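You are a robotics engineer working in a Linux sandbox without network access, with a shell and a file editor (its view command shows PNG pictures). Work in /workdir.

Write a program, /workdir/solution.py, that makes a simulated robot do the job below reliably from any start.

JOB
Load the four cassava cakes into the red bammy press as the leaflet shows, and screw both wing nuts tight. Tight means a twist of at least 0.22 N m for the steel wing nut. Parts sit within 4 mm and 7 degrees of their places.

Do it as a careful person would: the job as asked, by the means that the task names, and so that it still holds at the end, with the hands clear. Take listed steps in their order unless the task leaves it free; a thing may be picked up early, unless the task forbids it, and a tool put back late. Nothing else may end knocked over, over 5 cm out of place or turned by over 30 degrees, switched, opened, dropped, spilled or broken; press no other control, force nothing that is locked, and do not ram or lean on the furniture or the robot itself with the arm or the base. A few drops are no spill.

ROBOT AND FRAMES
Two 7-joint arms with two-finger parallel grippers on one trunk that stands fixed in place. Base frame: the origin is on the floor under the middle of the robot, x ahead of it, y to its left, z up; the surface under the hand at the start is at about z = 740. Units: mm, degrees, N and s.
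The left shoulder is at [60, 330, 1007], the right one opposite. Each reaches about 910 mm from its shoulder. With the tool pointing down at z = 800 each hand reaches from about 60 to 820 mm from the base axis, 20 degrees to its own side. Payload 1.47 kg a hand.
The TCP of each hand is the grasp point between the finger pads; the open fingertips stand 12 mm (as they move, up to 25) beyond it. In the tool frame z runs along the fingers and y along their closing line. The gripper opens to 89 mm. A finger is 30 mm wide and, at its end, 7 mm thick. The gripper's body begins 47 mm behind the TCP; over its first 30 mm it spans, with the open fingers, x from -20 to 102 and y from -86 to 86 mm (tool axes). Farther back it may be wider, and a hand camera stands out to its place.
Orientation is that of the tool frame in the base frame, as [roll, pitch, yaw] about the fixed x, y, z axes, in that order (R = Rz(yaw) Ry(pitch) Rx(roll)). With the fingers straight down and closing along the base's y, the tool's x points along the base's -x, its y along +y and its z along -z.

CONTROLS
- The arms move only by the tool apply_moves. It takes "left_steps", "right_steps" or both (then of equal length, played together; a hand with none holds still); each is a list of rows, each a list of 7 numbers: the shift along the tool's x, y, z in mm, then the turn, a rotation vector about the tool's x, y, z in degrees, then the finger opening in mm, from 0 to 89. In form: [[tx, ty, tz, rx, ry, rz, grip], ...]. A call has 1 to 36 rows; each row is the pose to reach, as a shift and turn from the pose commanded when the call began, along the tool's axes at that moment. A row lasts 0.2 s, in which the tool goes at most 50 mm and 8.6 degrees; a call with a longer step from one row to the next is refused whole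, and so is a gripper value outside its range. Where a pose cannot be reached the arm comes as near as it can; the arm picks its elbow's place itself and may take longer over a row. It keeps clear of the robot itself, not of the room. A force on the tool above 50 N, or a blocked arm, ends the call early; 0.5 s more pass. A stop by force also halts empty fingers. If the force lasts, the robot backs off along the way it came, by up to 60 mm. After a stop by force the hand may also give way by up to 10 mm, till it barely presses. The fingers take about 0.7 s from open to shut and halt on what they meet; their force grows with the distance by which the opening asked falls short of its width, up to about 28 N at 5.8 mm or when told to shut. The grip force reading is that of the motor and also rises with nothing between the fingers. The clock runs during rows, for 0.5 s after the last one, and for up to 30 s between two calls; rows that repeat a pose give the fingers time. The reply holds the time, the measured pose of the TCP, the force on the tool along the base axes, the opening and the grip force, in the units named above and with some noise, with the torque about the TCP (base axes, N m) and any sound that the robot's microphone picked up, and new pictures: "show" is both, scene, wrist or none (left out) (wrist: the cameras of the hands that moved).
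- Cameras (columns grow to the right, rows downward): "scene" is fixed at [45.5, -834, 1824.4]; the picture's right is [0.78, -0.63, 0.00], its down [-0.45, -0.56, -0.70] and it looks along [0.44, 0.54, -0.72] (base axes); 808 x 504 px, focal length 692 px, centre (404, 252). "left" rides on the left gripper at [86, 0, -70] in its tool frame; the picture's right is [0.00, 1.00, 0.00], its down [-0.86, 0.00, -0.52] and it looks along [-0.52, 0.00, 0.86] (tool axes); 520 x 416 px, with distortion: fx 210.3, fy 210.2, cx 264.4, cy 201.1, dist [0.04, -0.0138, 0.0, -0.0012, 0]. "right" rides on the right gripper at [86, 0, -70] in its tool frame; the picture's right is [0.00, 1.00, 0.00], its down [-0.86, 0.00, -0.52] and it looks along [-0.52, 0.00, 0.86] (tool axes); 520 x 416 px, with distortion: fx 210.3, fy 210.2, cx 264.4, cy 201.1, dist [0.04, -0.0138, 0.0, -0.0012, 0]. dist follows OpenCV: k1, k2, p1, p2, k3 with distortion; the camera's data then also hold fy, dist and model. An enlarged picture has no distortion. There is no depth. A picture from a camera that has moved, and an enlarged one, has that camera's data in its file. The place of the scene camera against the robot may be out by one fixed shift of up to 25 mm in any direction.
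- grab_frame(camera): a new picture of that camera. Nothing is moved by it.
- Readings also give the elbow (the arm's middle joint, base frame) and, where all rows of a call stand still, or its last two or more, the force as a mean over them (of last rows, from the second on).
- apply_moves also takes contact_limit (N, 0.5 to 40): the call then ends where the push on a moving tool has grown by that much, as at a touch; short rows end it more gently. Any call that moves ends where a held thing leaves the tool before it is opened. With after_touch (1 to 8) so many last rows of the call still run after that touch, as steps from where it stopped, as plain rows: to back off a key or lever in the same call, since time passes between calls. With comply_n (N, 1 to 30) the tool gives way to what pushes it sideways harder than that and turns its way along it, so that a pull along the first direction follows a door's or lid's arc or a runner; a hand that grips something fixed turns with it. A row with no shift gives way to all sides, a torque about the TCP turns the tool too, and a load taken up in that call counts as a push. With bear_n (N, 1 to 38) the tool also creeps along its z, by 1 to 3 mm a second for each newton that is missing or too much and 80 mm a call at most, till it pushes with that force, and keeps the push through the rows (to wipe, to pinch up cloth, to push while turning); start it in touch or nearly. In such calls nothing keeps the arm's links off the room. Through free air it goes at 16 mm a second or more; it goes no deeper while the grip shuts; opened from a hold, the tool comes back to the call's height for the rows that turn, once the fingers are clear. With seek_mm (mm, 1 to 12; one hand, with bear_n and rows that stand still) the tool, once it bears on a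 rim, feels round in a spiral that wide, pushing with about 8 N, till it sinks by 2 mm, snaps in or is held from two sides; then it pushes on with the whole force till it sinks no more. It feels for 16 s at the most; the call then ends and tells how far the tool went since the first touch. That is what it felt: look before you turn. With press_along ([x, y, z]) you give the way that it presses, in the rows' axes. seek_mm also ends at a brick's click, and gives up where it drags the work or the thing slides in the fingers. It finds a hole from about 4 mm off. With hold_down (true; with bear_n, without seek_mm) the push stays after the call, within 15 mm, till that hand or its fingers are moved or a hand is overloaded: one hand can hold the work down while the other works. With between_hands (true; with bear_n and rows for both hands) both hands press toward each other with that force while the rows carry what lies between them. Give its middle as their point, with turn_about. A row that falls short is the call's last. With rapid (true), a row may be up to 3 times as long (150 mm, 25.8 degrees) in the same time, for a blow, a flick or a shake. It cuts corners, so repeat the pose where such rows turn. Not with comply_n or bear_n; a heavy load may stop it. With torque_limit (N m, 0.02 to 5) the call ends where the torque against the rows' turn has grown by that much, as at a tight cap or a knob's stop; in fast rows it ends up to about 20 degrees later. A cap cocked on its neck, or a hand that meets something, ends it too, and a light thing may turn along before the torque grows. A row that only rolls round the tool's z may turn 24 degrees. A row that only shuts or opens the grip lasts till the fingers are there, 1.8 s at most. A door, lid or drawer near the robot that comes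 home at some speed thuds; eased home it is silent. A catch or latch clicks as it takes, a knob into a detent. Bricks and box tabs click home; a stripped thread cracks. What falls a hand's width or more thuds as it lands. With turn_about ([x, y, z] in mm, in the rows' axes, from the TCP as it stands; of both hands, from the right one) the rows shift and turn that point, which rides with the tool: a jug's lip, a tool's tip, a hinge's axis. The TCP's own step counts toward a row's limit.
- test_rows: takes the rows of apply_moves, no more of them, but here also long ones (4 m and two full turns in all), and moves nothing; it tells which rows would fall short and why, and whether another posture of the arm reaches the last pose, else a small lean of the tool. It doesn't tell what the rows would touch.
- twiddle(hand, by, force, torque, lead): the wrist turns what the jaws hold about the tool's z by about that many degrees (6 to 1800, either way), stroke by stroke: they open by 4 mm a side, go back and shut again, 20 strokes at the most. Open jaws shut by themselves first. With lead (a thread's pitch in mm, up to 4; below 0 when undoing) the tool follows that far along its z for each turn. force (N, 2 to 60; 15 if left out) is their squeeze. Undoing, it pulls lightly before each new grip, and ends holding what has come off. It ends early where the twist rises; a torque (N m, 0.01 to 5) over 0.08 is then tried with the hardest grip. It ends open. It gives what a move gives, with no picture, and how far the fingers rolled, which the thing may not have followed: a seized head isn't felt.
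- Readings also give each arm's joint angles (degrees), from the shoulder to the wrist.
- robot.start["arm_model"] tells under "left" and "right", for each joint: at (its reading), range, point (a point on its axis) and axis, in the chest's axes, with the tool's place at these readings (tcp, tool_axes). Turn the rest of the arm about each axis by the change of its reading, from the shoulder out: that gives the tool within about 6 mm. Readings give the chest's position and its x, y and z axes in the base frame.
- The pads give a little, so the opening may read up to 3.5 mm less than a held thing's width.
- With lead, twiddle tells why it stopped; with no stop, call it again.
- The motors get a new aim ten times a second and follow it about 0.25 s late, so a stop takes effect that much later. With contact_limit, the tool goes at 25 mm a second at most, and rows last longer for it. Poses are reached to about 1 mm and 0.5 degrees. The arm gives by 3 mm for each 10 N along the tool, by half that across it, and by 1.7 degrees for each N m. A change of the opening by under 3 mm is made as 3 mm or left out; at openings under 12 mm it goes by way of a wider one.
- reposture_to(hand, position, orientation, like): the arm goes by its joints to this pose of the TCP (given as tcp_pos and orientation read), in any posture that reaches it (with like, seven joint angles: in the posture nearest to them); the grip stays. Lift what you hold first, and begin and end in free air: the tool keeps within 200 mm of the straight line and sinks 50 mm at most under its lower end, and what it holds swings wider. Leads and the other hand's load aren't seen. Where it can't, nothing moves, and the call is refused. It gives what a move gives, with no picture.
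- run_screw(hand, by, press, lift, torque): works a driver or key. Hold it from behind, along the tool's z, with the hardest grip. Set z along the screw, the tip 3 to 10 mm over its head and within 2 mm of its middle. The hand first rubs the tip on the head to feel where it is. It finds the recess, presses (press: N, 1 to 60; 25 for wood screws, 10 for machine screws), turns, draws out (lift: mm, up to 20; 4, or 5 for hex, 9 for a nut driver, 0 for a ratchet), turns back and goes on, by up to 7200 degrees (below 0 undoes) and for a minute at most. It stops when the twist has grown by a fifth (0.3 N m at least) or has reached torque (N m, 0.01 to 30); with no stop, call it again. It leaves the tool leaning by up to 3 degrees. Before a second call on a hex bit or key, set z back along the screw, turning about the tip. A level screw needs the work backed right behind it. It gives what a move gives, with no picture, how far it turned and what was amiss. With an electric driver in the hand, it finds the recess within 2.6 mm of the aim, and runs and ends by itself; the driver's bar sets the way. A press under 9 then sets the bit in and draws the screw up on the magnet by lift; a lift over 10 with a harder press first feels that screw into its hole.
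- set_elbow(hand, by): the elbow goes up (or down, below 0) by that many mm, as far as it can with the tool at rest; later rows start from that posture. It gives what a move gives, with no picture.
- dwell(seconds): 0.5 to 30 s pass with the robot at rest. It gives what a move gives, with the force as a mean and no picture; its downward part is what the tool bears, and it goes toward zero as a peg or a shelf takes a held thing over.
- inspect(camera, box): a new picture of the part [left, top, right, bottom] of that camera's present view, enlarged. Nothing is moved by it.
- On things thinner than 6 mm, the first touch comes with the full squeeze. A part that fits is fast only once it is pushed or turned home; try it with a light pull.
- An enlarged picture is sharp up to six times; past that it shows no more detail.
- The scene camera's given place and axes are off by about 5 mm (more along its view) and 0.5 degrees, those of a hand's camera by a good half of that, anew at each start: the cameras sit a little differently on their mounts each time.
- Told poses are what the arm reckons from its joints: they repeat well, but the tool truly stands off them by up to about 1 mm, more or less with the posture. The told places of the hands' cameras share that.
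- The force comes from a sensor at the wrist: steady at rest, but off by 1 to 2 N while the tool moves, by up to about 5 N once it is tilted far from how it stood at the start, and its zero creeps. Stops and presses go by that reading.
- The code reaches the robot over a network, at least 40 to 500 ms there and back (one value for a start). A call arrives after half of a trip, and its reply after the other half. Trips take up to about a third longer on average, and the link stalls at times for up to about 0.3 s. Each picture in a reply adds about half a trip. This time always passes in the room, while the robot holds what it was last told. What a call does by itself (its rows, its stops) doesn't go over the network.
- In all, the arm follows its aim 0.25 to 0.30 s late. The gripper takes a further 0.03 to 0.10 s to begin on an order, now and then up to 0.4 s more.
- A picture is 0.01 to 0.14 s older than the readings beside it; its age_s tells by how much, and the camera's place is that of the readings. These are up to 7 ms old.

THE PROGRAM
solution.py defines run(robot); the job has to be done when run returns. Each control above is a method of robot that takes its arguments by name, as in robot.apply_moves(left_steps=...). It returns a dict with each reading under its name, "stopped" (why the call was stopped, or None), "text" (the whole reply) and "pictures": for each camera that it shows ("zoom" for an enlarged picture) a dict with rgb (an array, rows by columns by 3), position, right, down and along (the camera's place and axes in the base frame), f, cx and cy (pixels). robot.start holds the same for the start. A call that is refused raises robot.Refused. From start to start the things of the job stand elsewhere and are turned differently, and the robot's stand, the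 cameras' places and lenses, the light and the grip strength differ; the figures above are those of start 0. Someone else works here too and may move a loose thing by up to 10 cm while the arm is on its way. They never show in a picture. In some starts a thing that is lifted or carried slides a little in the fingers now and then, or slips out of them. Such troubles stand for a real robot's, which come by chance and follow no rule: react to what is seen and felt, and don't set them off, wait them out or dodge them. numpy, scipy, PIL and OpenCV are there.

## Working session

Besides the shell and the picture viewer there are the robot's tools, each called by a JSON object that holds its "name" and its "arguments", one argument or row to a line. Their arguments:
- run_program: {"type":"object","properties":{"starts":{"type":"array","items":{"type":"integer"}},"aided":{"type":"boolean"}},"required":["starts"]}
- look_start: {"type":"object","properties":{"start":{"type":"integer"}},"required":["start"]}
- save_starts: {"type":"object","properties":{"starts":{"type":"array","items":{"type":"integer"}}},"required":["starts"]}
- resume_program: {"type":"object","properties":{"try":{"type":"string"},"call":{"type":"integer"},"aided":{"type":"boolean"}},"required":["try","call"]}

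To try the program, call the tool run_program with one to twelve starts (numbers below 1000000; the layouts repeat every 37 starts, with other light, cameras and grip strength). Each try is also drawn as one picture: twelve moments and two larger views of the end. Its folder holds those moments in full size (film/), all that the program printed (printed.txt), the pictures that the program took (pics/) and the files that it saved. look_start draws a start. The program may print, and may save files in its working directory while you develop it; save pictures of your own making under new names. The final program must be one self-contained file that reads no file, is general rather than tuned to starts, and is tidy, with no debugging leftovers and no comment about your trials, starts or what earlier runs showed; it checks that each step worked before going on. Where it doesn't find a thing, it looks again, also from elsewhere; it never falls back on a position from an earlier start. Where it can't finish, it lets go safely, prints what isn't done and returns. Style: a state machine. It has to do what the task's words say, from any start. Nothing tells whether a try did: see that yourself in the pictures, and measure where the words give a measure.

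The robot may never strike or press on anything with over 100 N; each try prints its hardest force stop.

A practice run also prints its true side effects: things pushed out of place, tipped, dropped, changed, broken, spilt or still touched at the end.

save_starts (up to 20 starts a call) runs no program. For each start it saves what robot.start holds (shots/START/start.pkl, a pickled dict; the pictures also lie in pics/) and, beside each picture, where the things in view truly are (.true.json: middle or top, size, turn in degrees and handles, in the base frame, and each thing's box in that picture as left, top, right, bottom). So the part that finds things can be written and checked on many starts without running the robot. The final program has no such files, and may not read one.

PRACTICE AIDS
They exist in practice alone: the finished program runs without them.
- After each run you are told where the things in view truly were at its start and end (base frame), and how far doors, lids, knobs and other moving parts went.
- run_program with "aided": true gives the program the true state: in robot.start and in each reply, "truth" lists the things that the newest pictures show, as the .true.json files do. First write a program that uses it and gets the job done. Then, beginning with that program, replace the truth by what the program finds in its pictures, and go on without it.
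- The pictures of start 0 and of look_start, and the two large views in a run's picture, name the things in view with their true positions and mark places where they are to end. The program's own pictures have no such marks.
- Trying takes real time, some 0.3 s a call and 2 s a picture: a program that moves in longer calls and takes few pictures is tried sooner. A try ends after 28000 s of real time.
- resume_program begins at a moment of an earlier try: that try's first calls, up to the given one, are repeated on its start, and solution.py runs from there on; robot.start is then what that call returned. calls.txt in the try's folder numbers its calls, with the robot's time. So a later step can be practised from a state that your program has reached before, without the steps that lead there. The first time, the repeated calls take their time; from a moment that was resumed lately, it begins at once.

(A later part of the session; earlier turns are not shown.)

{"name": "run_program", "arguments": {
  "starts": [20,21,22,23,24,25,26,27,28,29,30,31],
  "aided": false
}}

```text
start 20: the program ran to its end; ended at 1046 s after 477 calls; force stops 0; side effects: none; picture: runs/041_start20/film.png
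truly, at the start (base frame, mm): press ring middle [641.0, 151.0, 758.0], turned -132.0 degrees; cassava cake middle [609.0, -557.0, 755.0], turned -79.0 degrees; wooden plunger middle [511.0, 89.0, 760.0], turned 175.0 degrees; press ring middle [767.0, 22.0, 758.0], turned 40.0 degrees; cassava cake middle [624.0, -635.0, 755.0], turned -79.0 degrees; wooden plunger middle [715.0, -128.0, 760.0], turned -64.0 degrees; press ring middle [758.0, 126.0, 758.0], turned -67.0 degrees; cassava cake middle [687.0, -541.0, 755.0], turned -79.0 degrees; wooden plunger middle [761.0, -314.0, 760.0], turned -76.0 degrees; press ring middle [640.0, 15.0, 758.0], turned 127.0 degrees; cassava cake middle [703.0, -620.0, 755.0], turned -79.0 degrees; wooden plunger middle [704.0, -375.0, 760.0], turned -119.0 degrees; press bar middle [453.0, -242.0, 749.0], turned 130.0 degrees; steel wing nut middle [528.0, -22.0, 749.0], turned 91.0 degrees; steel wing nut middle [452.0, -379.0, 749.0], turned -147.0 degrees
truly, at the end (base frame, mm): press ring middle [630.0, -346.0, 778.0], turned 156.0 degrees; wooden plunger middle [631.0, -346.0, 802.0], turned 127.0 degrees; press ring middle [629.0, -148.0, 778.0], turned 71.0 degrees; wooden plunger middle [630.0, -147.0, 802.0], turned -64.0 degrees; press ring middle [629.0, -213.0, 778.0], turned -93.0 degrees; wooden plunger middle [630.0, -281.0, 802.0], turned -76.0 degrees; press ring middle [629.0, -281.0, 778.0], turned 113.0 degrees; wooden plunger middle [630.0, -212.0, 802.0], turned -98.0 degrees; press bar middle [629.0, -247.0, 831.0], turned 90.0 degrees; steel wing nut middle [628.0, -400.0, 851.0], turned 138.0 degrees; steel wing nut middle [628.0, -94.0, 851.0], turned -172.0 degrees; leaflet middle [917.0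, -213.0, 873.0], turned -88.0 degrees
Step 'carry' did not work out: stopped in row 12 (right hand): the held thing left the tool; the commanded pose is now the measured one
The press is loaded and both nuts are tight.

start 21: the program ran to its end; ended at 973 s after 455 calls; force stops 0; side effects: none; picture: runs/041_start21/film.png
truly, at the start (base frame, mm): press ring middle [523.0, 328.0, 758.0], turned -143.0 degrees; cassava cake middle [559.0, -328.0, 755.0], turned -59.0 degrees; wooden plunger middle [754.0, 226.0, 760.0], turned -177.0 degrees; press ring middle [546.0, 230.0, 758.0], turned -82.0 degrees; cassava cake middle [600.0, -397.0, 755.0], turned -59.0 degrees; wooden plunger middle [698.0, 100.0, 760.0], turned -69.0 degrees; press ring middle [677.0, 333.0, 758.0], turned 37.0 degrees; cassava cake middle [627.0, -287.0, 755.0], turned -59.0 degrees; wooden plunger middle [762.0, -101.0, 760.0], turned -115.0 degrees; press ring middle [658.0, 204.0, 758.0], turned -109.0 degrees; cassava cake middle [668.0, -356.0, 755.0], turned -59.0 degrees; wooden plunger middle [738.0, -159.0, 760.0], turned -113.0 degrees; press bar middle [391.0, 27.0, 749.0], turned -120.0 degrees; steel wing nut middle [624.0, 284.0, 749.0], turned -91.0 degrees; steel wing nut middle [749.0, -247.0, 751.0], turned -109.0 degrees
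truly, at the end (base frame, mm): press ring middle [629.0, 63.0, 778.0], turned -169.0 degrees; cassava cake middle [630.0, -4.0, 771.0], turned -30.0 degrees; wooden plunger middle [627.0, -69.0, 802.0], turned 154.0 degrees; press ring middle [629.0, -3.0, 778.0], turned -103.0 degrees; cassava cake middle [629.0, -70.0, 771.0], turned -31.0 degrees; wooden plunger middle [628.0, -3.0, 802.0], turned -79.0 degrees; press ring middle [628.0, -135.0, 778.0], turned -2.0 degrees; cassava cake middle [628.0, 64.0, 771.0], turned -24.0 degrees; wooden plunger middle [627.0, -135.0, 802.0], turned -116.0 degrees; press ring middle [628.0, -69.0, 778.0], turned -129.0 degrees; cassava cake middle [628.0, -135.0, 771.0], turned -40.0 degrees; wooden plunger middle [630.0, 64.0, 802.0], turned -91.0 degrees; press bar middle [629.0, -34.0, 831.0], turned -90.0 degrees; steel wing nut middle [628.0, 118.0, 851.0], turned -66.0 degrees; steel wing nut middle [628.0, -188.0, 851.0], turned -8.0 degrees; leaflet middle [927.0, -35.0, 873.0], turned -90.0 degrees
The press is loaded and both nuts are tight.

start 22: the program ran to its end; ended at 1000 s after 468 calls; force stops 0; side effects: none; picture: runs/041_start22/film.png
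truly, at the start (base frame, mm): press ring middle [603.0, 9.0, 758.0], turned 52.0 degrees; cassava cake middle [596.0, -573.0, 755.0], turned -105.0 degrees; wooden plunger middle [508.0, -104.0, 760.0], turned -61.0 degrees; press ring middle [791.0, 38.0, 758.0], turned -75.0 degrees; cassava cake middle [576.0, -651.0, 755.0], turned -105.0 degrees; wooden plunger middle [686.0, -181.0, 760.0], turned -73.0 degrees; press ring middle [399.0, 12.0, 758.0], turned -125.0 degrees; cassava cake middle [674.0, -594.0, 755.0], turned -105.0 degrees; wooden plunger middle [721.0, -299.0, 760.0], turned -107.0 degrees; press ring middle [662.0, -91.0, 758.0], turned 98.0 degrees; cassava cake middle [653.0, -671.0, 755.0], turned -105.0 degrees; wooden plunger middle [682.0, -391.0, 760.0], turned -86.0 degrees; press bar middle [413.0, -335.0, 749.0], turned -67.0 degrees; steel wing nut middle [554.0, 147.0, 749.0], turned 170.0 degrees; steel wing nut middle [720.0, -473.0, 751.0], turned -99.0 degrees
truly, at the end (base frame, mm): press ring middle [593.0, -315.0, 778.0], turned 18.0 degrees; cassava cake middle [592.0, -382.0, 771.0], turned -91.0 degrees; wooden plunger middle [594.0, -250.0, 802.0], turned -81.0 degrees; press ring middle [594.0, -250.0, 778.0], turned -93.0 degrees; wooden plunger middle [594.0, -184.0, 802.0], turned -72.0 degrees; press ring middle [594.0, -381.0, 778.0], turned -168.0 degrees; cassava cake middle [595.0, -251.0, 771.0], turned -74.0 degrees; wooden plunger middle [593.0, -315.0, 802.0], turned -107.0 degrees; press ring middle [593.0, -184.0, 778.0], turned 88.0 degrees; wooden plunger middle [594.0, -381.0, 802.0], turned -87.0 degrees; press bar middle [593.0, -283.0, 831.0], turned -90.0 degrees; steel wing nut middle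 [593.0, -130.0, 851.0], turned 34.0 degrees; steel wing nut middle [593.0, -436.0, 851.0], turned 62.0 degrees; leaflet middle [892.0, -283.0, 873.0], turned -90.0 degrees
Step 'carry' did not work out: stopped in row 5 (left hand): the held thing left the tool; the commanded pose is now the measured one
The press is loaded and both nuts are tight.

start 23: the program ran to its end; ended at 1040 s after 478 calls; force stops 0; side effects: none; picture: runs/041_start23/film.png
truly, at the start (base frame, mm): press ring middle [679.0, 25.0, 758.0], turned 89.0 degrees; cassava cake middle [599.0, -587.0, 755.0], turned -63.0 degrees; wooden plunger middle [747.0, -84.0, 760.0], turned -76.0 degrees; press ring middle [399.0, 18.0, 758.0], turned -90.0 degrees; cassava cake middle [635.0, -658.0, 755.0], turned -63.0 degrees; wooden plunger middle [551.0, -348.0, 760.0], turned -90.0 degrees; press ring middle [769.0, 112.0, 758.0], turned -159.0 degrees; cassava cake middle [670.0, -550.0, 755.0], turned -63.0 degrees; wooden plunger middle [801.0, 2.0, 760.0], turned 123.0 degrees; press ring middle [631.0, 140.0, 758.0], turned 176.0 degrees; cassava cake middle [706.0, -621.0, 755.0], turned -63.0 degrees; wooden plunger middle [746.0, -398.0, 760.0], turned -76.0 degrees; press bar middle [409.0, -269.0, 749.0], turned 69.0 degrees; steel wing nut middle [517.0, -77.0, 749.0], turned 172.0 degrees; steel wing nut middle [530.0, -427.0, 749.0], turned 122.0 degrees
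truly, at the end (base frame, mm): press ring middle [628.0, -346.0, 778.0], turned 55.0 degrees; wooden plunger middle [629.0, -214.0, 802.0], turned -85.0 degrees; press ring middle [629.0, -280.0, 778.0], turned -128.0 degrees; wooden plunger middle [630.0, -281.0, 802.0], turned -81.0 degrees; press ring middle [629.0, -214.0, 778.0], turned -178.0 degrees; wooden plunger middle [628.0, -149.0, 802.0], turned 153.0 degrees; press ring middle [628.0, -149.0, 778.0], turned 178.0 degrees; wooden plunger middle [628.0, -345.0, 802.0], turned -76.0 degrees; press bar middle [628.0, -248.0, 831.0], turned 90.0 degrees; steel wing nut middle [628.0, -400.0, 851.0], turned 150.0 degrees; steel wing nut middle [628.0, -94.0, 851.0], turned -30.0 degrees; leaflet middle [927.0, -247.0, 873.0], turned -90.0 degrees
The press is loaded and both nuts are tight.

start 24: the program ran to its end; ended at 933 s after 451 calls; force stops 0; side effects: none; picture: runs/041_start24/film.png
truly, at the start (base frame, mm): press ring middle [626.0, 76.0, 758.0], turned -134.0 degrees; cassava cake middle [551.0, -521.0, 755.0], turned -85.0 degrees; wooden plunger middle [516.0, 42.0, 760.0], turned -4.0 degrees; press ring middle [681.0, -7.0, 758.0], turned -40.0 degrees; cassava cake middle [558.0, -601.0, 755.0], turned -85.0 degrees; wooden plunger middle [670.0, -167.0, 760.0], turned -117.0 degrees; press ring middle [712.0, 150.0, 758.0], turned -155.0 degrees; cassava cake middle [631.0, -514.0, 755.0], turned -85.0 degrees; wooden plunger middle [663.0, -273.0, 760.0], turned -100.0 degrees; press ring middle [634.0, 215.0, 758.0], turned 175.0 degrees; cassava cake middle [638.0, -594.0, 755.0], turned -85.0 degrees; wooden plunger middle [676.0, -361.0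, 760.0], turned -90.0 degrees; press bar middle [455.0, -238.0, 749.0], turned -64.0 degrees; steel wing nut middle [749.0, 73.0, 749.0], turned 129.0 degrees; steel wing nut middle [709.0, -429.0, 751.0], turned -95.0 degrees
truly, at the end (base frame, mm): press ring middle [592.0, -311.0, 778.0], turned 146.0 degrees; wooden plunger middle [593.0, -244.0, 802.0], turned -35.0 degrees; press ring middle [593.0, -245.0, 778.0], turned -81.0 degrees; wooden plunger middle [592.0, -311.0, 802.0], turned -126.0 degrees; press ring middle [594.0, -179.0, 778.0], turned -176.0 degrees; wooden plunger middle [595.0, -180.0, 802.0], turned -91.0 degrees; press ring middle [593.0, -114.0, 778.0], turned 148.0 degrees; wooden plunger middle [593.0, -113.0, 802.0], turned -71.0 degrees; press bar middle [593.0, -213.0, 831.0], turned -90.0 degrees; steel wing nut middle [593.0, -59.0, 851.0], turned 13.0 degrees; steel wing nut middle [593.0, -365.0, 851.0], turned 18.0 degrees; leaflet middle [892.0, -212.0, 873.0], turned -90.0 degrees
Step 'carry' did not work out: stopped in row 8 (right hand): the held thing left the tool; the commanded pose is now the measured one
The press is loaded and both nuts are tight.

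start 25: the program ran to its end; ended at 986 s after 479 calls; force stops 0; side effects: none; picture: runs/041_start25/film.png
truly, at the start (base frame, mm): press ring middle [489.0, 183.0, 758.0], turned 176.0 degrees; cassava cake middle [657.0, -374.0, 755.0], turned -120.0 degrees; wooden plunger middle [718.0, 21.0, 760.0], turned -101.0 degrees; press ring middle [428.0, 319.0, 758.0], turned 27.0 degrees; cassava cake middle [617.0, -444.0, 755.0], turned -120.0 degrees; wooden plunger middle [741.0, -65.0, 760.0], turned -96.0 degrees; press ring middle [723.0, 292.0, 758.0], turned 134.0 degrees; cassava cake middle [726.0, -414.0, 755.0], turned -120.0 degrees; wooden plunger middle [769.0, -140.0, 760.0], turned -56.0 degrees; press ring middle [630.0, 123.0, 758.0], turned -144.0 degrees; cassava cake middle [686.0, -484.0, 755.0], turned -120.0 degrees; wooden plunger middle [481.0, -345.0, 760.0], turned -143.0 degrees; press bar middle [492.0, -68.0, 749.0], turned -77.0 degrees; steel wing nut middle [735.0, 101.0, 749.0], turned -1.0 degrees; steel wing nut middle [711.0, -263.0, 751.0], turned -85.0 degrees
truly, at the end (base frame, mm): press ring middle [628.0, -139.0, 778.0], turned 146.0 degrees; wooden plunger middle [629.0, -139.0, 802.0], turned -111.0 degrees; press ring middle [628.0, -205.0, 778.0], turned 24.0 degrees; wooden plunger middle [629.0, -6.0, 802.0], turned -87.0 degrees; press ring middle [629.0, -74.0, 778.0], turned 110.0 degrees; cassava cake middle [628.0, -205.0, 771.0], turned -100.0 degrees; wooden plunger middle [630.0, -73.0, 802.0], turned -46.0 degrees; press ring middle [629.0, -6.0, 778.0], turned -153.0 degrees; wooden plunger middle [628.0, -204.0, 802.0], turned -132.0 degrees; press bar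 middle [628.0, -105.0, 831.0], turned -90.0 degrees; steel wing nut middle [628.0, 47.0, 851.0], turned -145.0 degrees; steel wing nut middle [628.0, -259.0, 851.0], turned -30.0 degrees; leaflet middle [927.0, -106.0, 873.0], turned -90.0 degrees; blue enamel tray middle [671.0, -429.0, 746.0], turned -120.0 degrees
Step 'carry' did not work out: stopped in row 11 (left hand): the held thing left the tool; the commanded pose is now the measured one
Step 'carry' did not work out: stopped in row 5 (right hand): the held thing left the tool; the commanded pose is now the measured one
The press is loaded and both nuts are tight.

start 26: the program ran to its end; ended at 968 s after 473 calls; force stops 0; side effects: none; picture: runs/041_start26/film.png
truly, at the start (base frame, mm): press ring middle [622.0, 154.0, 758.0], turned 35.0 degrees; cassava cake middle [607.0, -588.0, 755.0], turned -101.0 degrees; wooden plunger middle [464.0, -14.0, 760.0], turned -16.0 degrees; press ring middle [674.0, -64.0, 758.0], turned -36.0 degrees; cassava cake middle [592.0, -666.0, 755.0], turned -101.0 degrees; wooden plunger middle [683.0, -247.0, 760.0], turned -93.0 degrees; press ring middle [391.0, 63.0, 758.0], turned 136.0 degrees; cassava cake middle [686.0, -603.0, 755.0], turned -101.0 degrees; wooden plunger middle [671.0, -346.0, 760.0], turned -101.0 degrees; press ring middle [545.0, 36.0, 758.0], turned 153.0 degrees; cassava cake middle [670.0, -682.0, 755.0], turned -101.0 degrees; wooden plunger middle [707.0, -406.0, 760.0], turned -78.0 degrees; press bar middle [467.0, -246.0, 749.0], turned -105.0 degrees; steel wing nut middle [591.0, -37.0, 749.0], turned 122.0 degrees; steel wing nut middle [534.0, -477.0, 749.0], turned 52.0 degrees
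truly, at the end (base frame, mm): press ring middle [592.0, -184.0, 778.0], turned 46.0 degrees; wooden plunger middle [593.0, -314.0, 802.0], turned -56.0 degrees; press ring middle [593.0, -382.0, 778.0], turned -65.0 degrees; wooden plunger middle [592.0, -183.0, 802.0], turned -82.0 degrees; press ring middle [593.0, -315.0, 778.0], turned 91.0 degrees; wooden plunger middle [593.0, -250.0, 802.0], turned -90.0 degrees; press ring middle [594.0, -249.0, 778.0], turned 124.0 degrees; wooden plunger middle [593.0, -381.0, 802.0], turned -78.0 degrees; press bar middle [593.0, -283.0, 831.0], turned -90.0 degrees; steel wing nut middle [593.0, -436.0, 851.0], turned 67.0 degrees; steel wing nut middle [593.0, -130.0, 852.0], turned 169.0 degrees; leaflet middle [871.0, -273.0, 873.0], turned -84.0 degrees
Step 'carry' did not work out: stopped in row 5 (right hand): the held thing left the tool; the commanded pose is now the measured one
Step 'carry' did not work out: stopped in row 12 (right hand): the held thing left the tool; the commanded pose is now the measured one
The press is loaded and both nuts are tight.

start 27: the program ran to its end; ended at 953 s after 470 calls; force stops 0; side effects: none; picture: runs/041_start27/film.png
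truly, at the start (base frame, mm): press ring middle [582.0, 161.0, 758.0], turned 144.0 degrees; cassava cake middle [621.0, -491.0, 755.0], turned -108.0 degrees; wooden plunger middle [632.0, 19.0, 760.0], turned 74.0 degrees; press ring middle [822.0, 117.0, 758.0], turned -111.0 degrees; cassava cake middle [595.0, -567.0, 755.0], turned -108.0 degrees; wooden plunger middle [711.0, -163.0, 760.0], turned -95.0 degrees; press ring middle [402.0, 66.0, 758.0], turned -177.0 degrees; cassava cake middle [697.0, -516.0, 755.0], turned -108.0 degrees; wooden plunger middle [677.0, -228.0, 760.0], turned -74.0 degrees; press ring middle [677.0, 120.0, 758.0], turned -121.0 degrees; cassava cake middle [671.0, -592.0, 755.0], turned -108.0 degrees; wooden plunger middle [699.0, -337.0, 760.0], turned -96.0 degrees; press bar middle [437.0, -210.0, 749.0], turned -122.0 degrees; steel wing nut middle [719.0, 62.0, 749.0], turned -154.0 degrees; steel wing nut middle [473.0, -405.0, 749.0], turned 108.0 degrees
truly, at the end (base frame, mm): press ring middle [593.0, -310.0, 778.0], turned 135.0 degrees; wooden plunger middle [594.0, -178.0, 802.0], turned 56.0 degrees; press ring middle [592.0, -245.0, 778.0], turned -141.0 degrees; wooden plunger middle [592.0, -112.0, 802.0], turned -85.0 degrees; press ring middle [593.0, -178.0, 778.0], turned 146.0 degrees; wooden plunger middle [592.0, -311.0, 802.0], turned -84.0 degrees; press ring middle [592.0, -113.0, 778.0], turned -142.0 degrees; wooden plunger middle [591.0, -245.0, 802.0], turned -86.0 degrees; press bar middle [592.0, -213.0, 831.0], turned -90.0 degrees; steel wing nut middle [593.0, -365.0, 852.0], turned -17.0 degrees; steel wing nut middle [593.0, -59.0, 851.0], turned -8.0 degrees; leaflet middle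 [892.0, -212.0, 873.0], turned -90.0 degrees
The press is loaded and both nuts are tight.

start 28: the program ran to its end; ended at 1000 s after 461 calls; force stops 0; side effects: none; picture: runs/041_start28/film.png
truly, at the start (base frame, mm): press ring middle [425.0, 64.0, 758.0], turned 3.0 degrees; cassava cake middle [555.0, -454.0, 755.0], turned -83.0 degrees; wooden plunger middle [755.0, 161.0, 760.0], turned -115.0 degrees; press ring middle [529.0, 133.0, 758.0], turned 163.0 degrees; cassava cake middle [564.0, -533.0, 755.0], turned -83.0 degrees; wooden plunger middle [469.0, -25.0, 760.0], turned 13.0 degrees; press ring middle [671.0, 182.0, 758.0], turned 55.0 degrees; cassava cake middle [634.0, -444.0, 755.0], turned -83.0 degrees; wooden plunger middle [667.0, -178.0, 760.0], turned -116.0 degrees; press ring middle [712.0, 255.0, 758.0], turned -49.0 degrees; cassava cake middle [644.0, -524.0, 755.0], turned -83.0 degrees; wooden plunger middle [400.0, -282.0, 760.0], turned 55.0 degrees; press bar middle [406.0, -126.0, 749.0], turned 138.0 degrees; steel wing nut middle [695.0, 86.0, 749.0], turned -95.0 degrees; steel wing nut middle [702.0, -340.0, 751.0], turned -96.0 degrees
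truly, at the end (base frame, mm): press ring middle [593.0, -240.0, 778.0], turned -37.0 degrees; wooden plunger middle [594.0, -44.0, 802.0], turned -135.0 degrees; press ring middle [594.0, -174.0, 778.0], turned 133.0 degrees; wooden plunger middle [594.0, -173.0, 802.0], turned -8.0 degrees; press ring middle [594.0, -43.0, 778.0], turned 36.0 degrees; cassava cake middle [593.0, -241.0, 771.0], turned -53.0 degrees; wooden plunger middle [592.0, -108.0, 802.0], turned -106.0 degrees; press ring middle [593.0, -108.0, 778.0], turned -55.0 degrees; wooden plunger middle [593.0, -240.0, 802.0], turned 54.0 degrees; press bar middle [593.0, -142.0, 831.0], turned 90.0 degrees; steel wing nut middle [593.0, 12.0, 851.0], turned -56.0 degrees; steel wing nut middle [593.0, -294.0, 851.0], turned -4.0 degrees; leaflet middle [878.0, -75.0, 873.0], turned -98.0 degrees
Step 'carry' did not work out: stopped in row 5 (left hand): the held thing left the tool; the commanded pose is now the measured one
The press is loaded and both nuts are tight.

start 29: the program ran to its end; ended at 1057 s after 453 calls; force stops 0; side effects: none; picture: runs/041_start29/film.png
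truly, at the start (base frame, mm): press ring middle [536.0, 304.0, 758.0], turned 58.0 degrees; cassava cake middle [540.0, -380.0, 755.0], turned -101.0 degrees; wooden plunger middle [681.0, 68.0, 760.0], turned -93.0 degrees; press ring middle [493.0, 115.0, 758.0], turned 102.0 degrees; cassava cake middle [525.0, -458.0, 755.0], turned -101.0 degrees; wooden plunger middle [705.0, -35.0, 760.0], turned -119.0 degrees; press ring middle [633.0, 263.0, 758.0], turned -95.0 degrees; cassava cake middle [618.0, -394.0, 755.0], turned -101.0 degrees; wooden plunger middle [722.0, -107.0, 760.0], turned -80.0 degrees; press ring middle [721.0, 195.0, 758.0], turned -110.0 degrees; cassava cake middle [604.0, -473.0, 755.0], turned -101.0 degrees; wooden plunger middle [718.0, -221.0, 760.0], turned -91.0 degrees; press bar middle [445.0, -80.0, 749.0], turned -75.0 degrees; steel wing nut middle [592.0, 201.0, 749.0], turned -19.0 degrees; steel wing nut middle [400.0, -258.0, 749.0], turned 30.0 degrees
truly, at the end (base frame, mm): press ring middle [594.0, -37.0, 778.0], turned 26.0 degrees; wooden plunger middle [595.0, -105.0, 802.0], turned -103.0 degrees; press ring middle [594.0, -170.0, 778.0], turned 69.0 degrees; wooden plunger middle [595.0, -169.0, 802.0], turned -127.0 degrees; press ring middle [594.0, -104.0, 778.0], turned -123.0 degrees; wooden plunger middle [594.0, 30.0, 802.0], turned -61.0 degrees; press ring middle [593.0, 29.0, 778.0], turned -130.0 degrees; wooden plunger middle [594.0, -37.0, 802.0], turned -72.0 degrees; press bar middle [593.0, -71.0, 831.0], turned -90.0 degrees; steel wing nut middle [593.0, 82.0, 852.0], turned -128.0 degrees; steel wing nut middle [593.0, -224.0, 851.0], turned -84.0 degrees; leaflet middle [892.0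, -71.0, 873.0], turned -90.0 degrees
The press is loaded and both nuts are tight.

start 30: the program ran to its end; ended at 1087 s after 461 calls; force stops 0; side effects: none; picture: runs/041_start30/film.png
truly, at the start (base frame, mm): press ring middle [572.0, 122.0, 758.0], turned -143.0 degrees; cassava cake middle [585.0, -500.0, 755.0], turned -78.0 degrees; wooden plunger middle [696.0, -71.0, 760.0], turned -67.0 degrees; press ring middle [359.0, -10.0, 758.0], turned 99.0 degrees; cassava cake middle [602.0, -578.0, 755.0], turned -78.0 degrees; wooden plunger middle [741.0, -154.0, 760.0], turned -63.0 degrees; press ring middle [688.0, 107.0, 758.0], turned 131.0 degrees; cassava cake middle [663.0, -483.0, 755.0], turned -78.0 degrees; wooden plunger middle [696.0, -228.0, 760.0], turned -65.0 degrees; press ring middle [617.0, 3.0, 758.0], turned -118.0 degrees; cassava cake middle [680.0, -561.0, 755.0], turned -78.0 degrees; wooden plunger middle [690.0, -330.0, 760.0], turned -83.0 degrees; press bar middle [479.0, -183.0, 749.0], turned -106.0 degrees; steel wing nut middle [507.0, 168.0, 749.0], turned -97.0 degrees; steel wing nut middle [732.0, -409.0, 751.0], turned -98.0 degrees; blue enamel tray middle [632.0, -530.0, 746.0], turned -78.0 degrees
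truly, at the end (base frame, mm): press ring middle [594.0, -180.0, 778.0], turned 174.0 degrees; wooden plunger middle [593.0, -112.0, 802.0], turned -67.0 degrees; press ring middle [592.0, -245.0, 778.0], turned 59.0 degrees; wooden plunger middle [594.0, -180.0, 802.0], turned -62.0 degrees; press ring middle [592.0, -112.0, 778.0], turned 111.0 degrees; wooden plunger middle [592.0, -244.0, 802.0], turned -65.0 degrees; press ring middle [594.0, -312.0, 778.0], turned 114.0 degrees; wooden plunger middle [594.0, -311.0, 802.0], turned -83.0 degrees; press bar middle [593.0, -212.0, 831.0], turned -90.0 degrees; steel wing nut middle [593.0, -365.0, 851.0], turned 148.0 degrees; steel wing nut middle [593.0, -59.0, 852.0], turned -27.0 degrees; leaflet middle [896.0, -216.0, 873.0], turned -90.0 degrees
Step 'carry' did not work out: stopped in row 18 (right hand): the held thing left the tool; the commanded pose is now the measured one
The press is loaded and both nuts are tight.

start 31: the program ran to its end; ended at 1064 s after 451 calls; force stops 0; side effects: none; picture: runs/041_start31/film.png
truly, at the start (base frame, mm): press ring middle [591.0, 259.0, 758.0], turned 53.0 degrees; cassava cake middle [546.0, -465.0, 755.0], turned -117.0 degrees; wooden plunger middle [650.0, 118.0, 760.0], turned 41.0 degrees; press ring middle [594.0, 66.0, 758.0], turned 156.0 degrees; cassava cake middle [510.0, -536.0, 755.0], turned -117.0 degrees; wooden plunger middle [711.0, 9.0, 760.0], turned 111.0 degrees; press ring middle [750.0, 139.0, 758.0], turned 172.0 degrees; cassava cake middle [617.0, -500.0, 755.0], turned -117.0 degrees; wooden plunger middle [684.0, -227.0, 760.0], turned -98.0 degrees; press ring middle [432.0, 122.0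, 758.0], turned -47.0 degrees; cassava cake middle [582.0, -572.0, 755.0], turned -117.0 degrees; wooden plunger middle [707.0, -334.0, 760.0], turned -97.0 degrees; press bar middle [489.0, -143.0, 749.0], turned -87.0 degrees; steel wing nut middle [533.0, 162.0, 749.0], turned -26.0 degrees; steel wing nut middle [669.0, -389.0, 751.0], turned -57.0 degrees
truly, at the end (base frame, mm): press ring middle [592.0, -113.0, 778.0], turned 23.0 degrees; wooden plunger middle [594.0, -113.0, 802.0], turned 21.0 degrees; press ring middle [593.0, -245.0, 778.0], turned 127.0 degrees; wooden plunger middle [593.0, -310.0, 802.0], turned 82.0 degrees; press ring middle [594.0, -179.0, 778.0], turned 142.0 degrees; wooden plunger middle [594.0, -245.0, 802.0], turned -97.0 degrees; press ring middle [592.0, -311.0, 778.0], turned -93.0 degrees; wooden plunger middle [594.0, -179.0, 802.0], turned -77.0 degrees; press bar middle [593.0, -213.0, 831.0], turned -90.0 degrees; steel wing nut middle [593.0, -59.0, 851.0], turned -94.0 degrees; steel wing nut middle [593.0, -365.0, 851.0], turned -87.0 degrees; leaflet middle [892.0, -212.0, 873.0], turned -90.0 degrees; blue enamel tray middle [564.0, -518.0, 746.0], turned -117.0 degrees
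The press is loaded and both nuts are tight.
```

```bash
cd /workdir; ls runs/041_start20 runs/041_start20/film; head -c 1500 runs/041_start20/calls.txt; echo; for s in 20 22 24 25 26 28 30; do echo "== $s"; grep -n -i "left the tool" runs/041_start$s/calls.txt | cut -c1-260; done
```

```text
runs/041_start20:
calls.txt
film
film.png
pics
printed.txt
solution.py

runs/041_start20/film:
00_0s.png
01_28s.png
02_104s.png
03_135s.png
04_181s.png
05_262s.png
06_325s.png
07_449s.png
08_558s.png
09_694s.png
10_953s.png
11_1046s.png
1 3.1 s reposture_to
2 5.3 s apply_moves
3 5.5 s inspect
4 5.8 s inspect
5 8.5 s apply_moves
6 8.7 s inspect
7 9.0 s inspect
8 13.7 s apply_moves
9 15.7 s reposture_to
10 20.4 s apply_moves
11 20.6 s inspect
12 21.0 s inspect
13 23.4 s apply_moves
14 23.7 s inspect
15 24.0 s inspect
16 27.8 s apply_moves
17 28.1 s inspect
18 28.4 s inspect
19 31.1 s apply_moves
20 31.3 s inspect
21 31.6 s inspect
22 40.2 s apply_moves
23 40.5 s inspect
24 44.0 s apply_moves
25 44.2 s inspect
26 48.1 s apply_moves
27 48.3 s inspect
28 51.8 s apply_moves
29 58.4 s apply_moves
30 58.6 s inspect
31 64.1 s apply_moves
32 64.3 s inspect
33 66.6 s apply_moves
34 66.8 s inspect
35 96.9 s apply_moves
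36 98.1 s apply_moves
37 104.3 s apply_moves
38 104.5 s inspect
39 106.2 s apply_moves
40 109.2 s apply_moves
41 110.9 s apply_moves
42 116.8 s apply_moves
43 117.0 s inspect
44 119.0 s apply_moves
45 120.2 s apply_moves
46 121.3 s apply_moves
47 122.5 s apply_moves
48 124.6 s apply_moves
49 125.8 s apply_moves
50 128.3 s apply_moves
51 128.6 s inspect
52 134.8 s apply_moves
53 135.0 s inspect
54 136.7 s apply_moves
55 139.6 s apply_moves
56 141.4 s apply_moves
57 147.6 s apply_moves
58 147.8 s inspect
59 150.1 s apply_moves
60 151.3 s apply_moves
61 152.4 s apply_moves
62 153.6 s apply_moves
63 156.1 s apply_moves
64 157.3 s apply_moves
65 159.8 s apply_moves
66 160.1 s inspect
67 163.9 s apply_moves
68 169.0 s apply_moves
69 169.3 s inspect
70 170.9 s apply_moves
71 173.9 s apply_moves
72 175.4 s apply_
== 20
== 22
== 24
== 25
== 26
== 28
== 30
```

View /workdir/runs/041_start26/film.png

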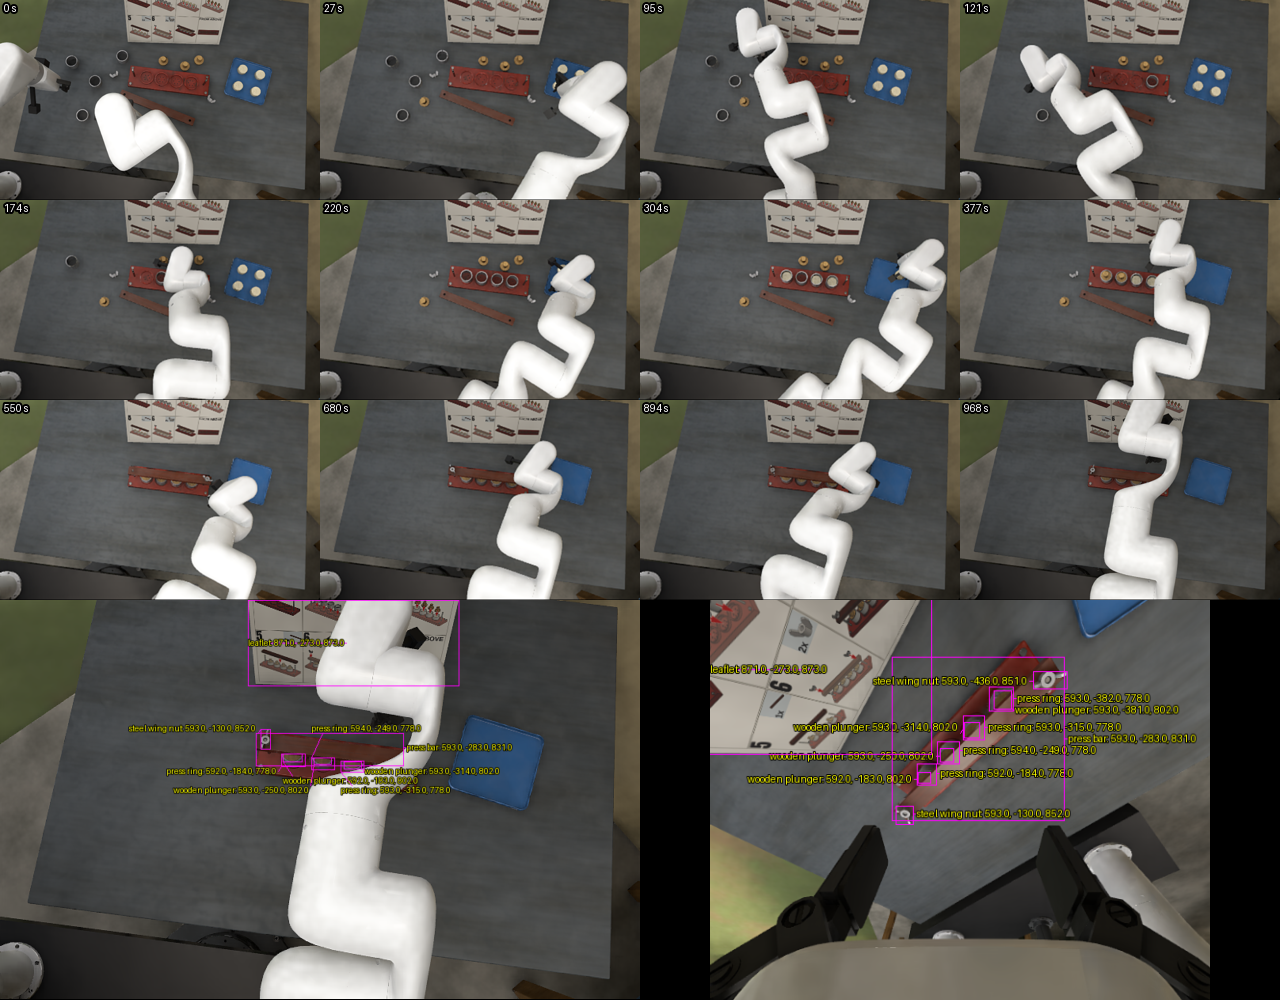

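```bash
cd /workdir; cat > dev/firstlast.py <<'E'
import sys,glob
from PIL import Image, ImageDraw
rows=[]
for r in sys.argv[2:]:
    f=sorted(glob.glob(f'runs/{r}/film/*.png'))
    a=Image.open(f[0]).convert('RGB'); b=Image.open(f[-1]).convert('RGB')
    w=640; h=int(a.height*w/a.width)
    im=Image.new('RGB',(2*w,h)); im.paste(a.resize((w,h)),(0,0)); im.paste(b.resize((w,h)),(w,0))
    ImageDraw.Draw(im).text((5,5),r,fill=(255,255,0))
    rows.append(im)
o=Image.new('RGB',(rows[0].width,sum(r.height for r in rows))); y=0
for r in rows: o.paste(r,(0,y)); y+=r.height
o.save(sys.argv[1])
E
python dev/firstlast.py view/fl041.png 041_start20 041_start26 041_start28 041_start30; ls runs/041_start28/pics | head; ls runs/041_start28/pics | wc -l; cat runs/041_start28/printed.txt
```

```text
000_left.json
000_left.png
000_right.json
000_right.png
000_scene.json
000_scene.png
007_zoom.json
007_zoom.png
008_zoom.json
008_zoom.png
180
Step 'carry' did not work out: stopped in row 5 (left hand): the held thing left the tool; the commanded pose is now the measured one
The press is loaded and both nuts are tight.
```

View /workdir/view/fl041.png

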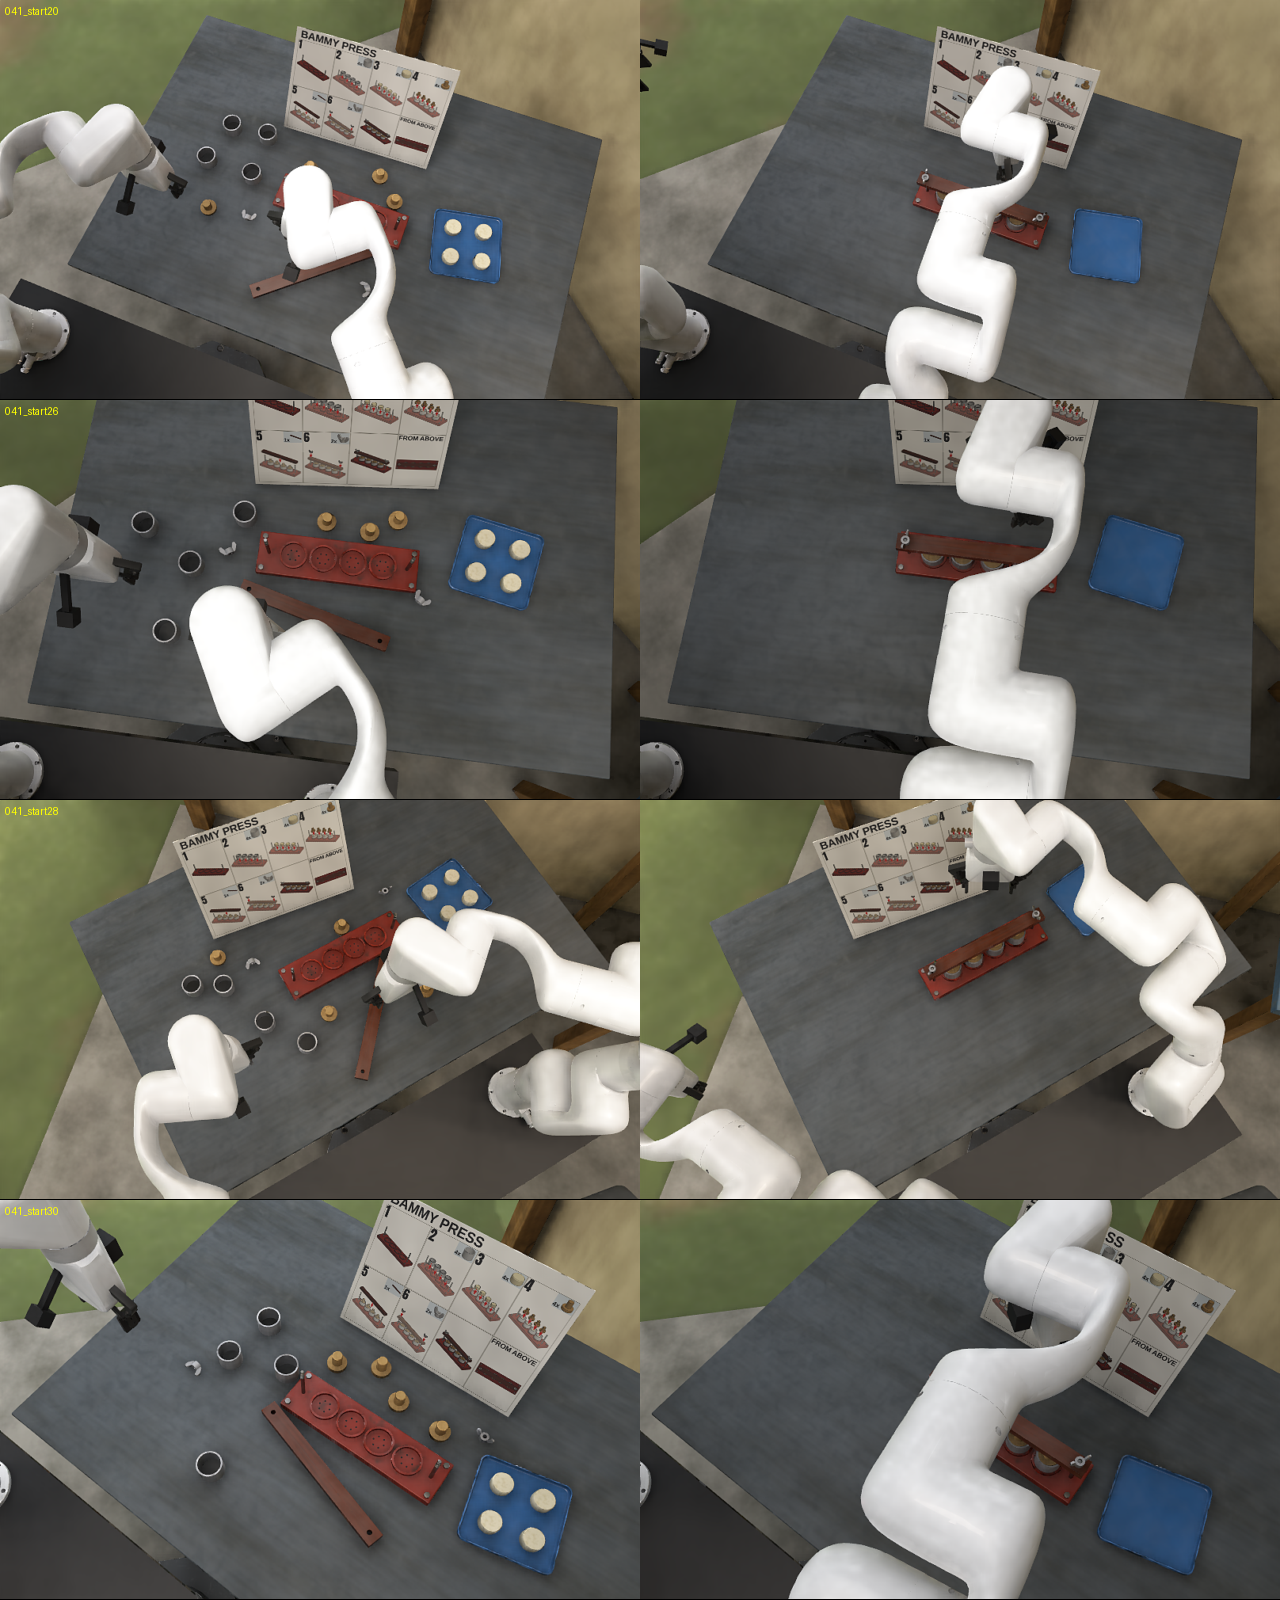

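```bash
cd /workdir; grep -n "left the tool" runs/03[0-9]_*/printed.txt | cut -c1-170 | head -50; echo; grep -n "def carry" -A48 solution.py | sed -n 1,130p
```

```text
runs/031_start113/printed.txt:2:Step 'carry' did not work out: stopped in row 7 (right hand): the held thing left the tool; the commanded pose is now the measured one
runs/031_start113/printed.txt:3:Step 'carry' did not work out: stopped in row 5 (left hand): the held thing left the tool; the commanded pose is now the measured one
runs/031_start113/printed.txt:4:Step 'carry' did not work out: stopped in row 29 (left hand): the held thing left the tool; the commanded pose is now the measured one
runs/031_start129/printed.txt:2:Step 'carry' did not work out: stopped in row 9 (right hand): the held thing left the tool; the commanded pose is now the measured one
runs/031_start148/printed.txt:2:Step 'carry' did not work out: stopped in row 5 (left hand): the held thing left the tool; the commanded pose is now the measured one
runs/031_start148/printed.txt:3:Step 'carry' did not work out: stopped in row 5 (left hand): the held thing left the tool; the commanded pose is now the measured one
runs/031_start154/printed.txt:2:Step 'carry' did not work out: stopped in row 6 (right hand): the held thing left the tool; the commanded pose is now the measured one
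runs/031_start164/printed.txt:2:Step 'carry' did not work out: stopped in row 2 (right hand): the held thing left the tool; the commanded pose is now the measured one
runs/031_start165/printed.txt:3:Step 'carry' did not work out: stopped in row 6 (left hand): the held thing left the tool; the commanded pose is now the measured one
runs/031_start165/printed.txt:4:Step 'carry' did not work out: stopped in row 5 (right hand): the held thing left the tool; the commanded pose is now the measured one
runs/034_start129/printed.txt:2:Step 'carry' did not work out: stopped in row 15 (right hand): the held thing left the tool; the commanded pose is now the measured one
runs/034_start187/printed.txt:2:Step 'carry' did not work out: stopped in row 16 (right hand): the held thing left the tool; the commanded pose is now the measured one
runs/034_start188/printed.txt:2:Step 'carry' did not work out: stopped in row 6 (left hand): the held thing left the tool; the commanded pose is now the measured one
runs/034_start195/printed.txt:2:Step 'carry' did not work out: stopped in row 14 (right hand): the held thing left the tool; the commanded pose is now the measured one
runs/034_start195/printed.txt:3:Step 'carry' did not work out: stopped in row 5 (right hand): the held thing left the tool; the commanded pose is now the measured one
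runs/034_start204/printed.txt:2:Step 'carry' did not work out: stopped in row 16 (right hand): the held thing left the tool; the commanded pose is now the measured one
runs/034_start85/printed.txt:2:Step 'carry' did not work out: stopped in row 8 (left hand): the held thing left the tool; the commanded pose is now the measured one
runs/036_start261/printed.txt:2:Step 'carry' did not work out: stopped in row 16 (right hand): the held thing left the tool; the commanded pose is now the measured one
runs/036_start263/printed.txt:2:Step 'carry' did not work out: stopped in row 5 (left hand): the held thing left the tool; the commanded pose is now the measured one
runs/036_start270/printed.txt:2:Step 'carry' did not work out: stopped in row 4 (left hand): the held thing left the tool; the commanded pose is now the measured one
runs/036_start271/printed.txt:2:Step 'carry' did not work out: stopped in row 9 (left hand): the held thing left the tool; the commanded pose is now the measured one
runs/036_start275/printed.txt:3:Step 'carry' did not work out: stopped in row 11 (right hand): the held thing left the tool; the commanded pose is now the measured one
runs/037_start297/printed.txt:1:Step 'carry' did not work out: stopped in row 5 (right hand): the held thing left the tool; the commanded pose is now the measured one
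runs/037_start297/printed.txt:2:Step 'carry' did not work out: stopped in row 5 (right hand): the held thing left the tool; the commanded pose is now the measured one
runs/037_start299/printed.txt:1:Step 'carry' did not work out: stopped in row 7 (left hand): the held thing left the tool; the commanded pose is now the measured one

1723:    def carry(self):
1724-        move, part = self.move, self.move.part
1725-        foot = (move.place @ self.held).p[2]
1726-        above = 50 if move.slot is None else RIM[part.kind] + 26 - foot
1727-        self.hand.travel(move.place.raised(above), load=self.held(skin(part.shape.solids, 12)))
1728-        return "set_down" if move.slot is None else "set_in"
1729-
1730-    def fit_held(self):
1731-        """A picture of the held part, and the fit of its outline."""
1732-        hand, kind = self.hand, self.move.part.kind
1733-        tool, shape = hand.pose, SHAPES["squeezed cake" if kind == "cake" else kind]
1734-        expected, freedom = tool @ self.held, (3, 0.7, 3, 1.5, 6, 0.1 if kind == "cake" else 2)
1735-        if kind == "bar":
1736-            view = hand.look(expected((np.sign(expected.local(tool.p)[0]) * 125, 0, 0)), 80)
1737-        else:
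1738-            view = hand.look(expected(shape.middle) - 14 * UP, 56)
1739-        fit = view.fit(shape, expected, freedom, frame=tool.R, reaches=(2.5, 1.6, 1.0, 0.7))
1740-        if fit.quality < 0.8:
1741-            rolls = (-20, -10, 0, 10, 20) if kind == "nut" else (0,)
1742-            poses = [(expected @ Pose(np.zeros(3), about_z(roll))).turned(turn(pitch * tool.R[:, 1]), tool.p).raised(-drop)
1743-                     for roll, pitch, drop in product(rolls, range(-24, 25, 6), np.arange(-3, 13, 1.5))]
1744-            fit = max(fit, view.locate(shape, poses, 3, freedom, frame=tool.R), key=lambda fit: fit.quality)
1745-        return view, fit
1746-
1747-    def holding(self):
1748-        """Whether a part is in the fingers; a cake is held so lightly that only a picture may tell."""
1749-        return self.held is not None and (
1750-            self.hand.gripping or self.move.part.kind == "cake" and self.fit_held()[1].quality > 0.7)
1751-
1752-    def measure_held(self):
1753-        """Finds how the part sits in the fingers; gives the picture (None if unclear) and whether it has shifted."""
1754-        kind, before = self.move.part.kind, self.hand.pose @ self.held
1755-        if not self.holding():
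1756-            raise Trouble(f"the {kind} has left the fingers")
1757-        view, fit = self.fit_held()
1758-        if fit.quality < (FAIR_FIT if looks_like(view, kind, fit.pose) else 0.7):
1759-            return None, False
1760-        self.held = self.hand.pose.inverse() @ fit.pose
1761-        return view, angle_between(fit.pose.axis, before.axis) > 6
1762-
1763-    def measure_seat(self, view):
1764-        """Where the held part is to sit, as this picture shows its seat, its stud or its ring (None: no ring)."""
1765-        kind, slot = self.move.part.kind, self.move.slot
1766-        screens = [(SHAPES[kind], self.hand.pose @ self.held)]
1767-        if kind in ("cake", "plunger") and not self.world.sight_ring(view, slot, screens):
1768-            return None
1769-        seat = self.world.slot_pose(kind, slot)
1770-        if kind not in ("ring", "nut"):
1771-            return seat
```

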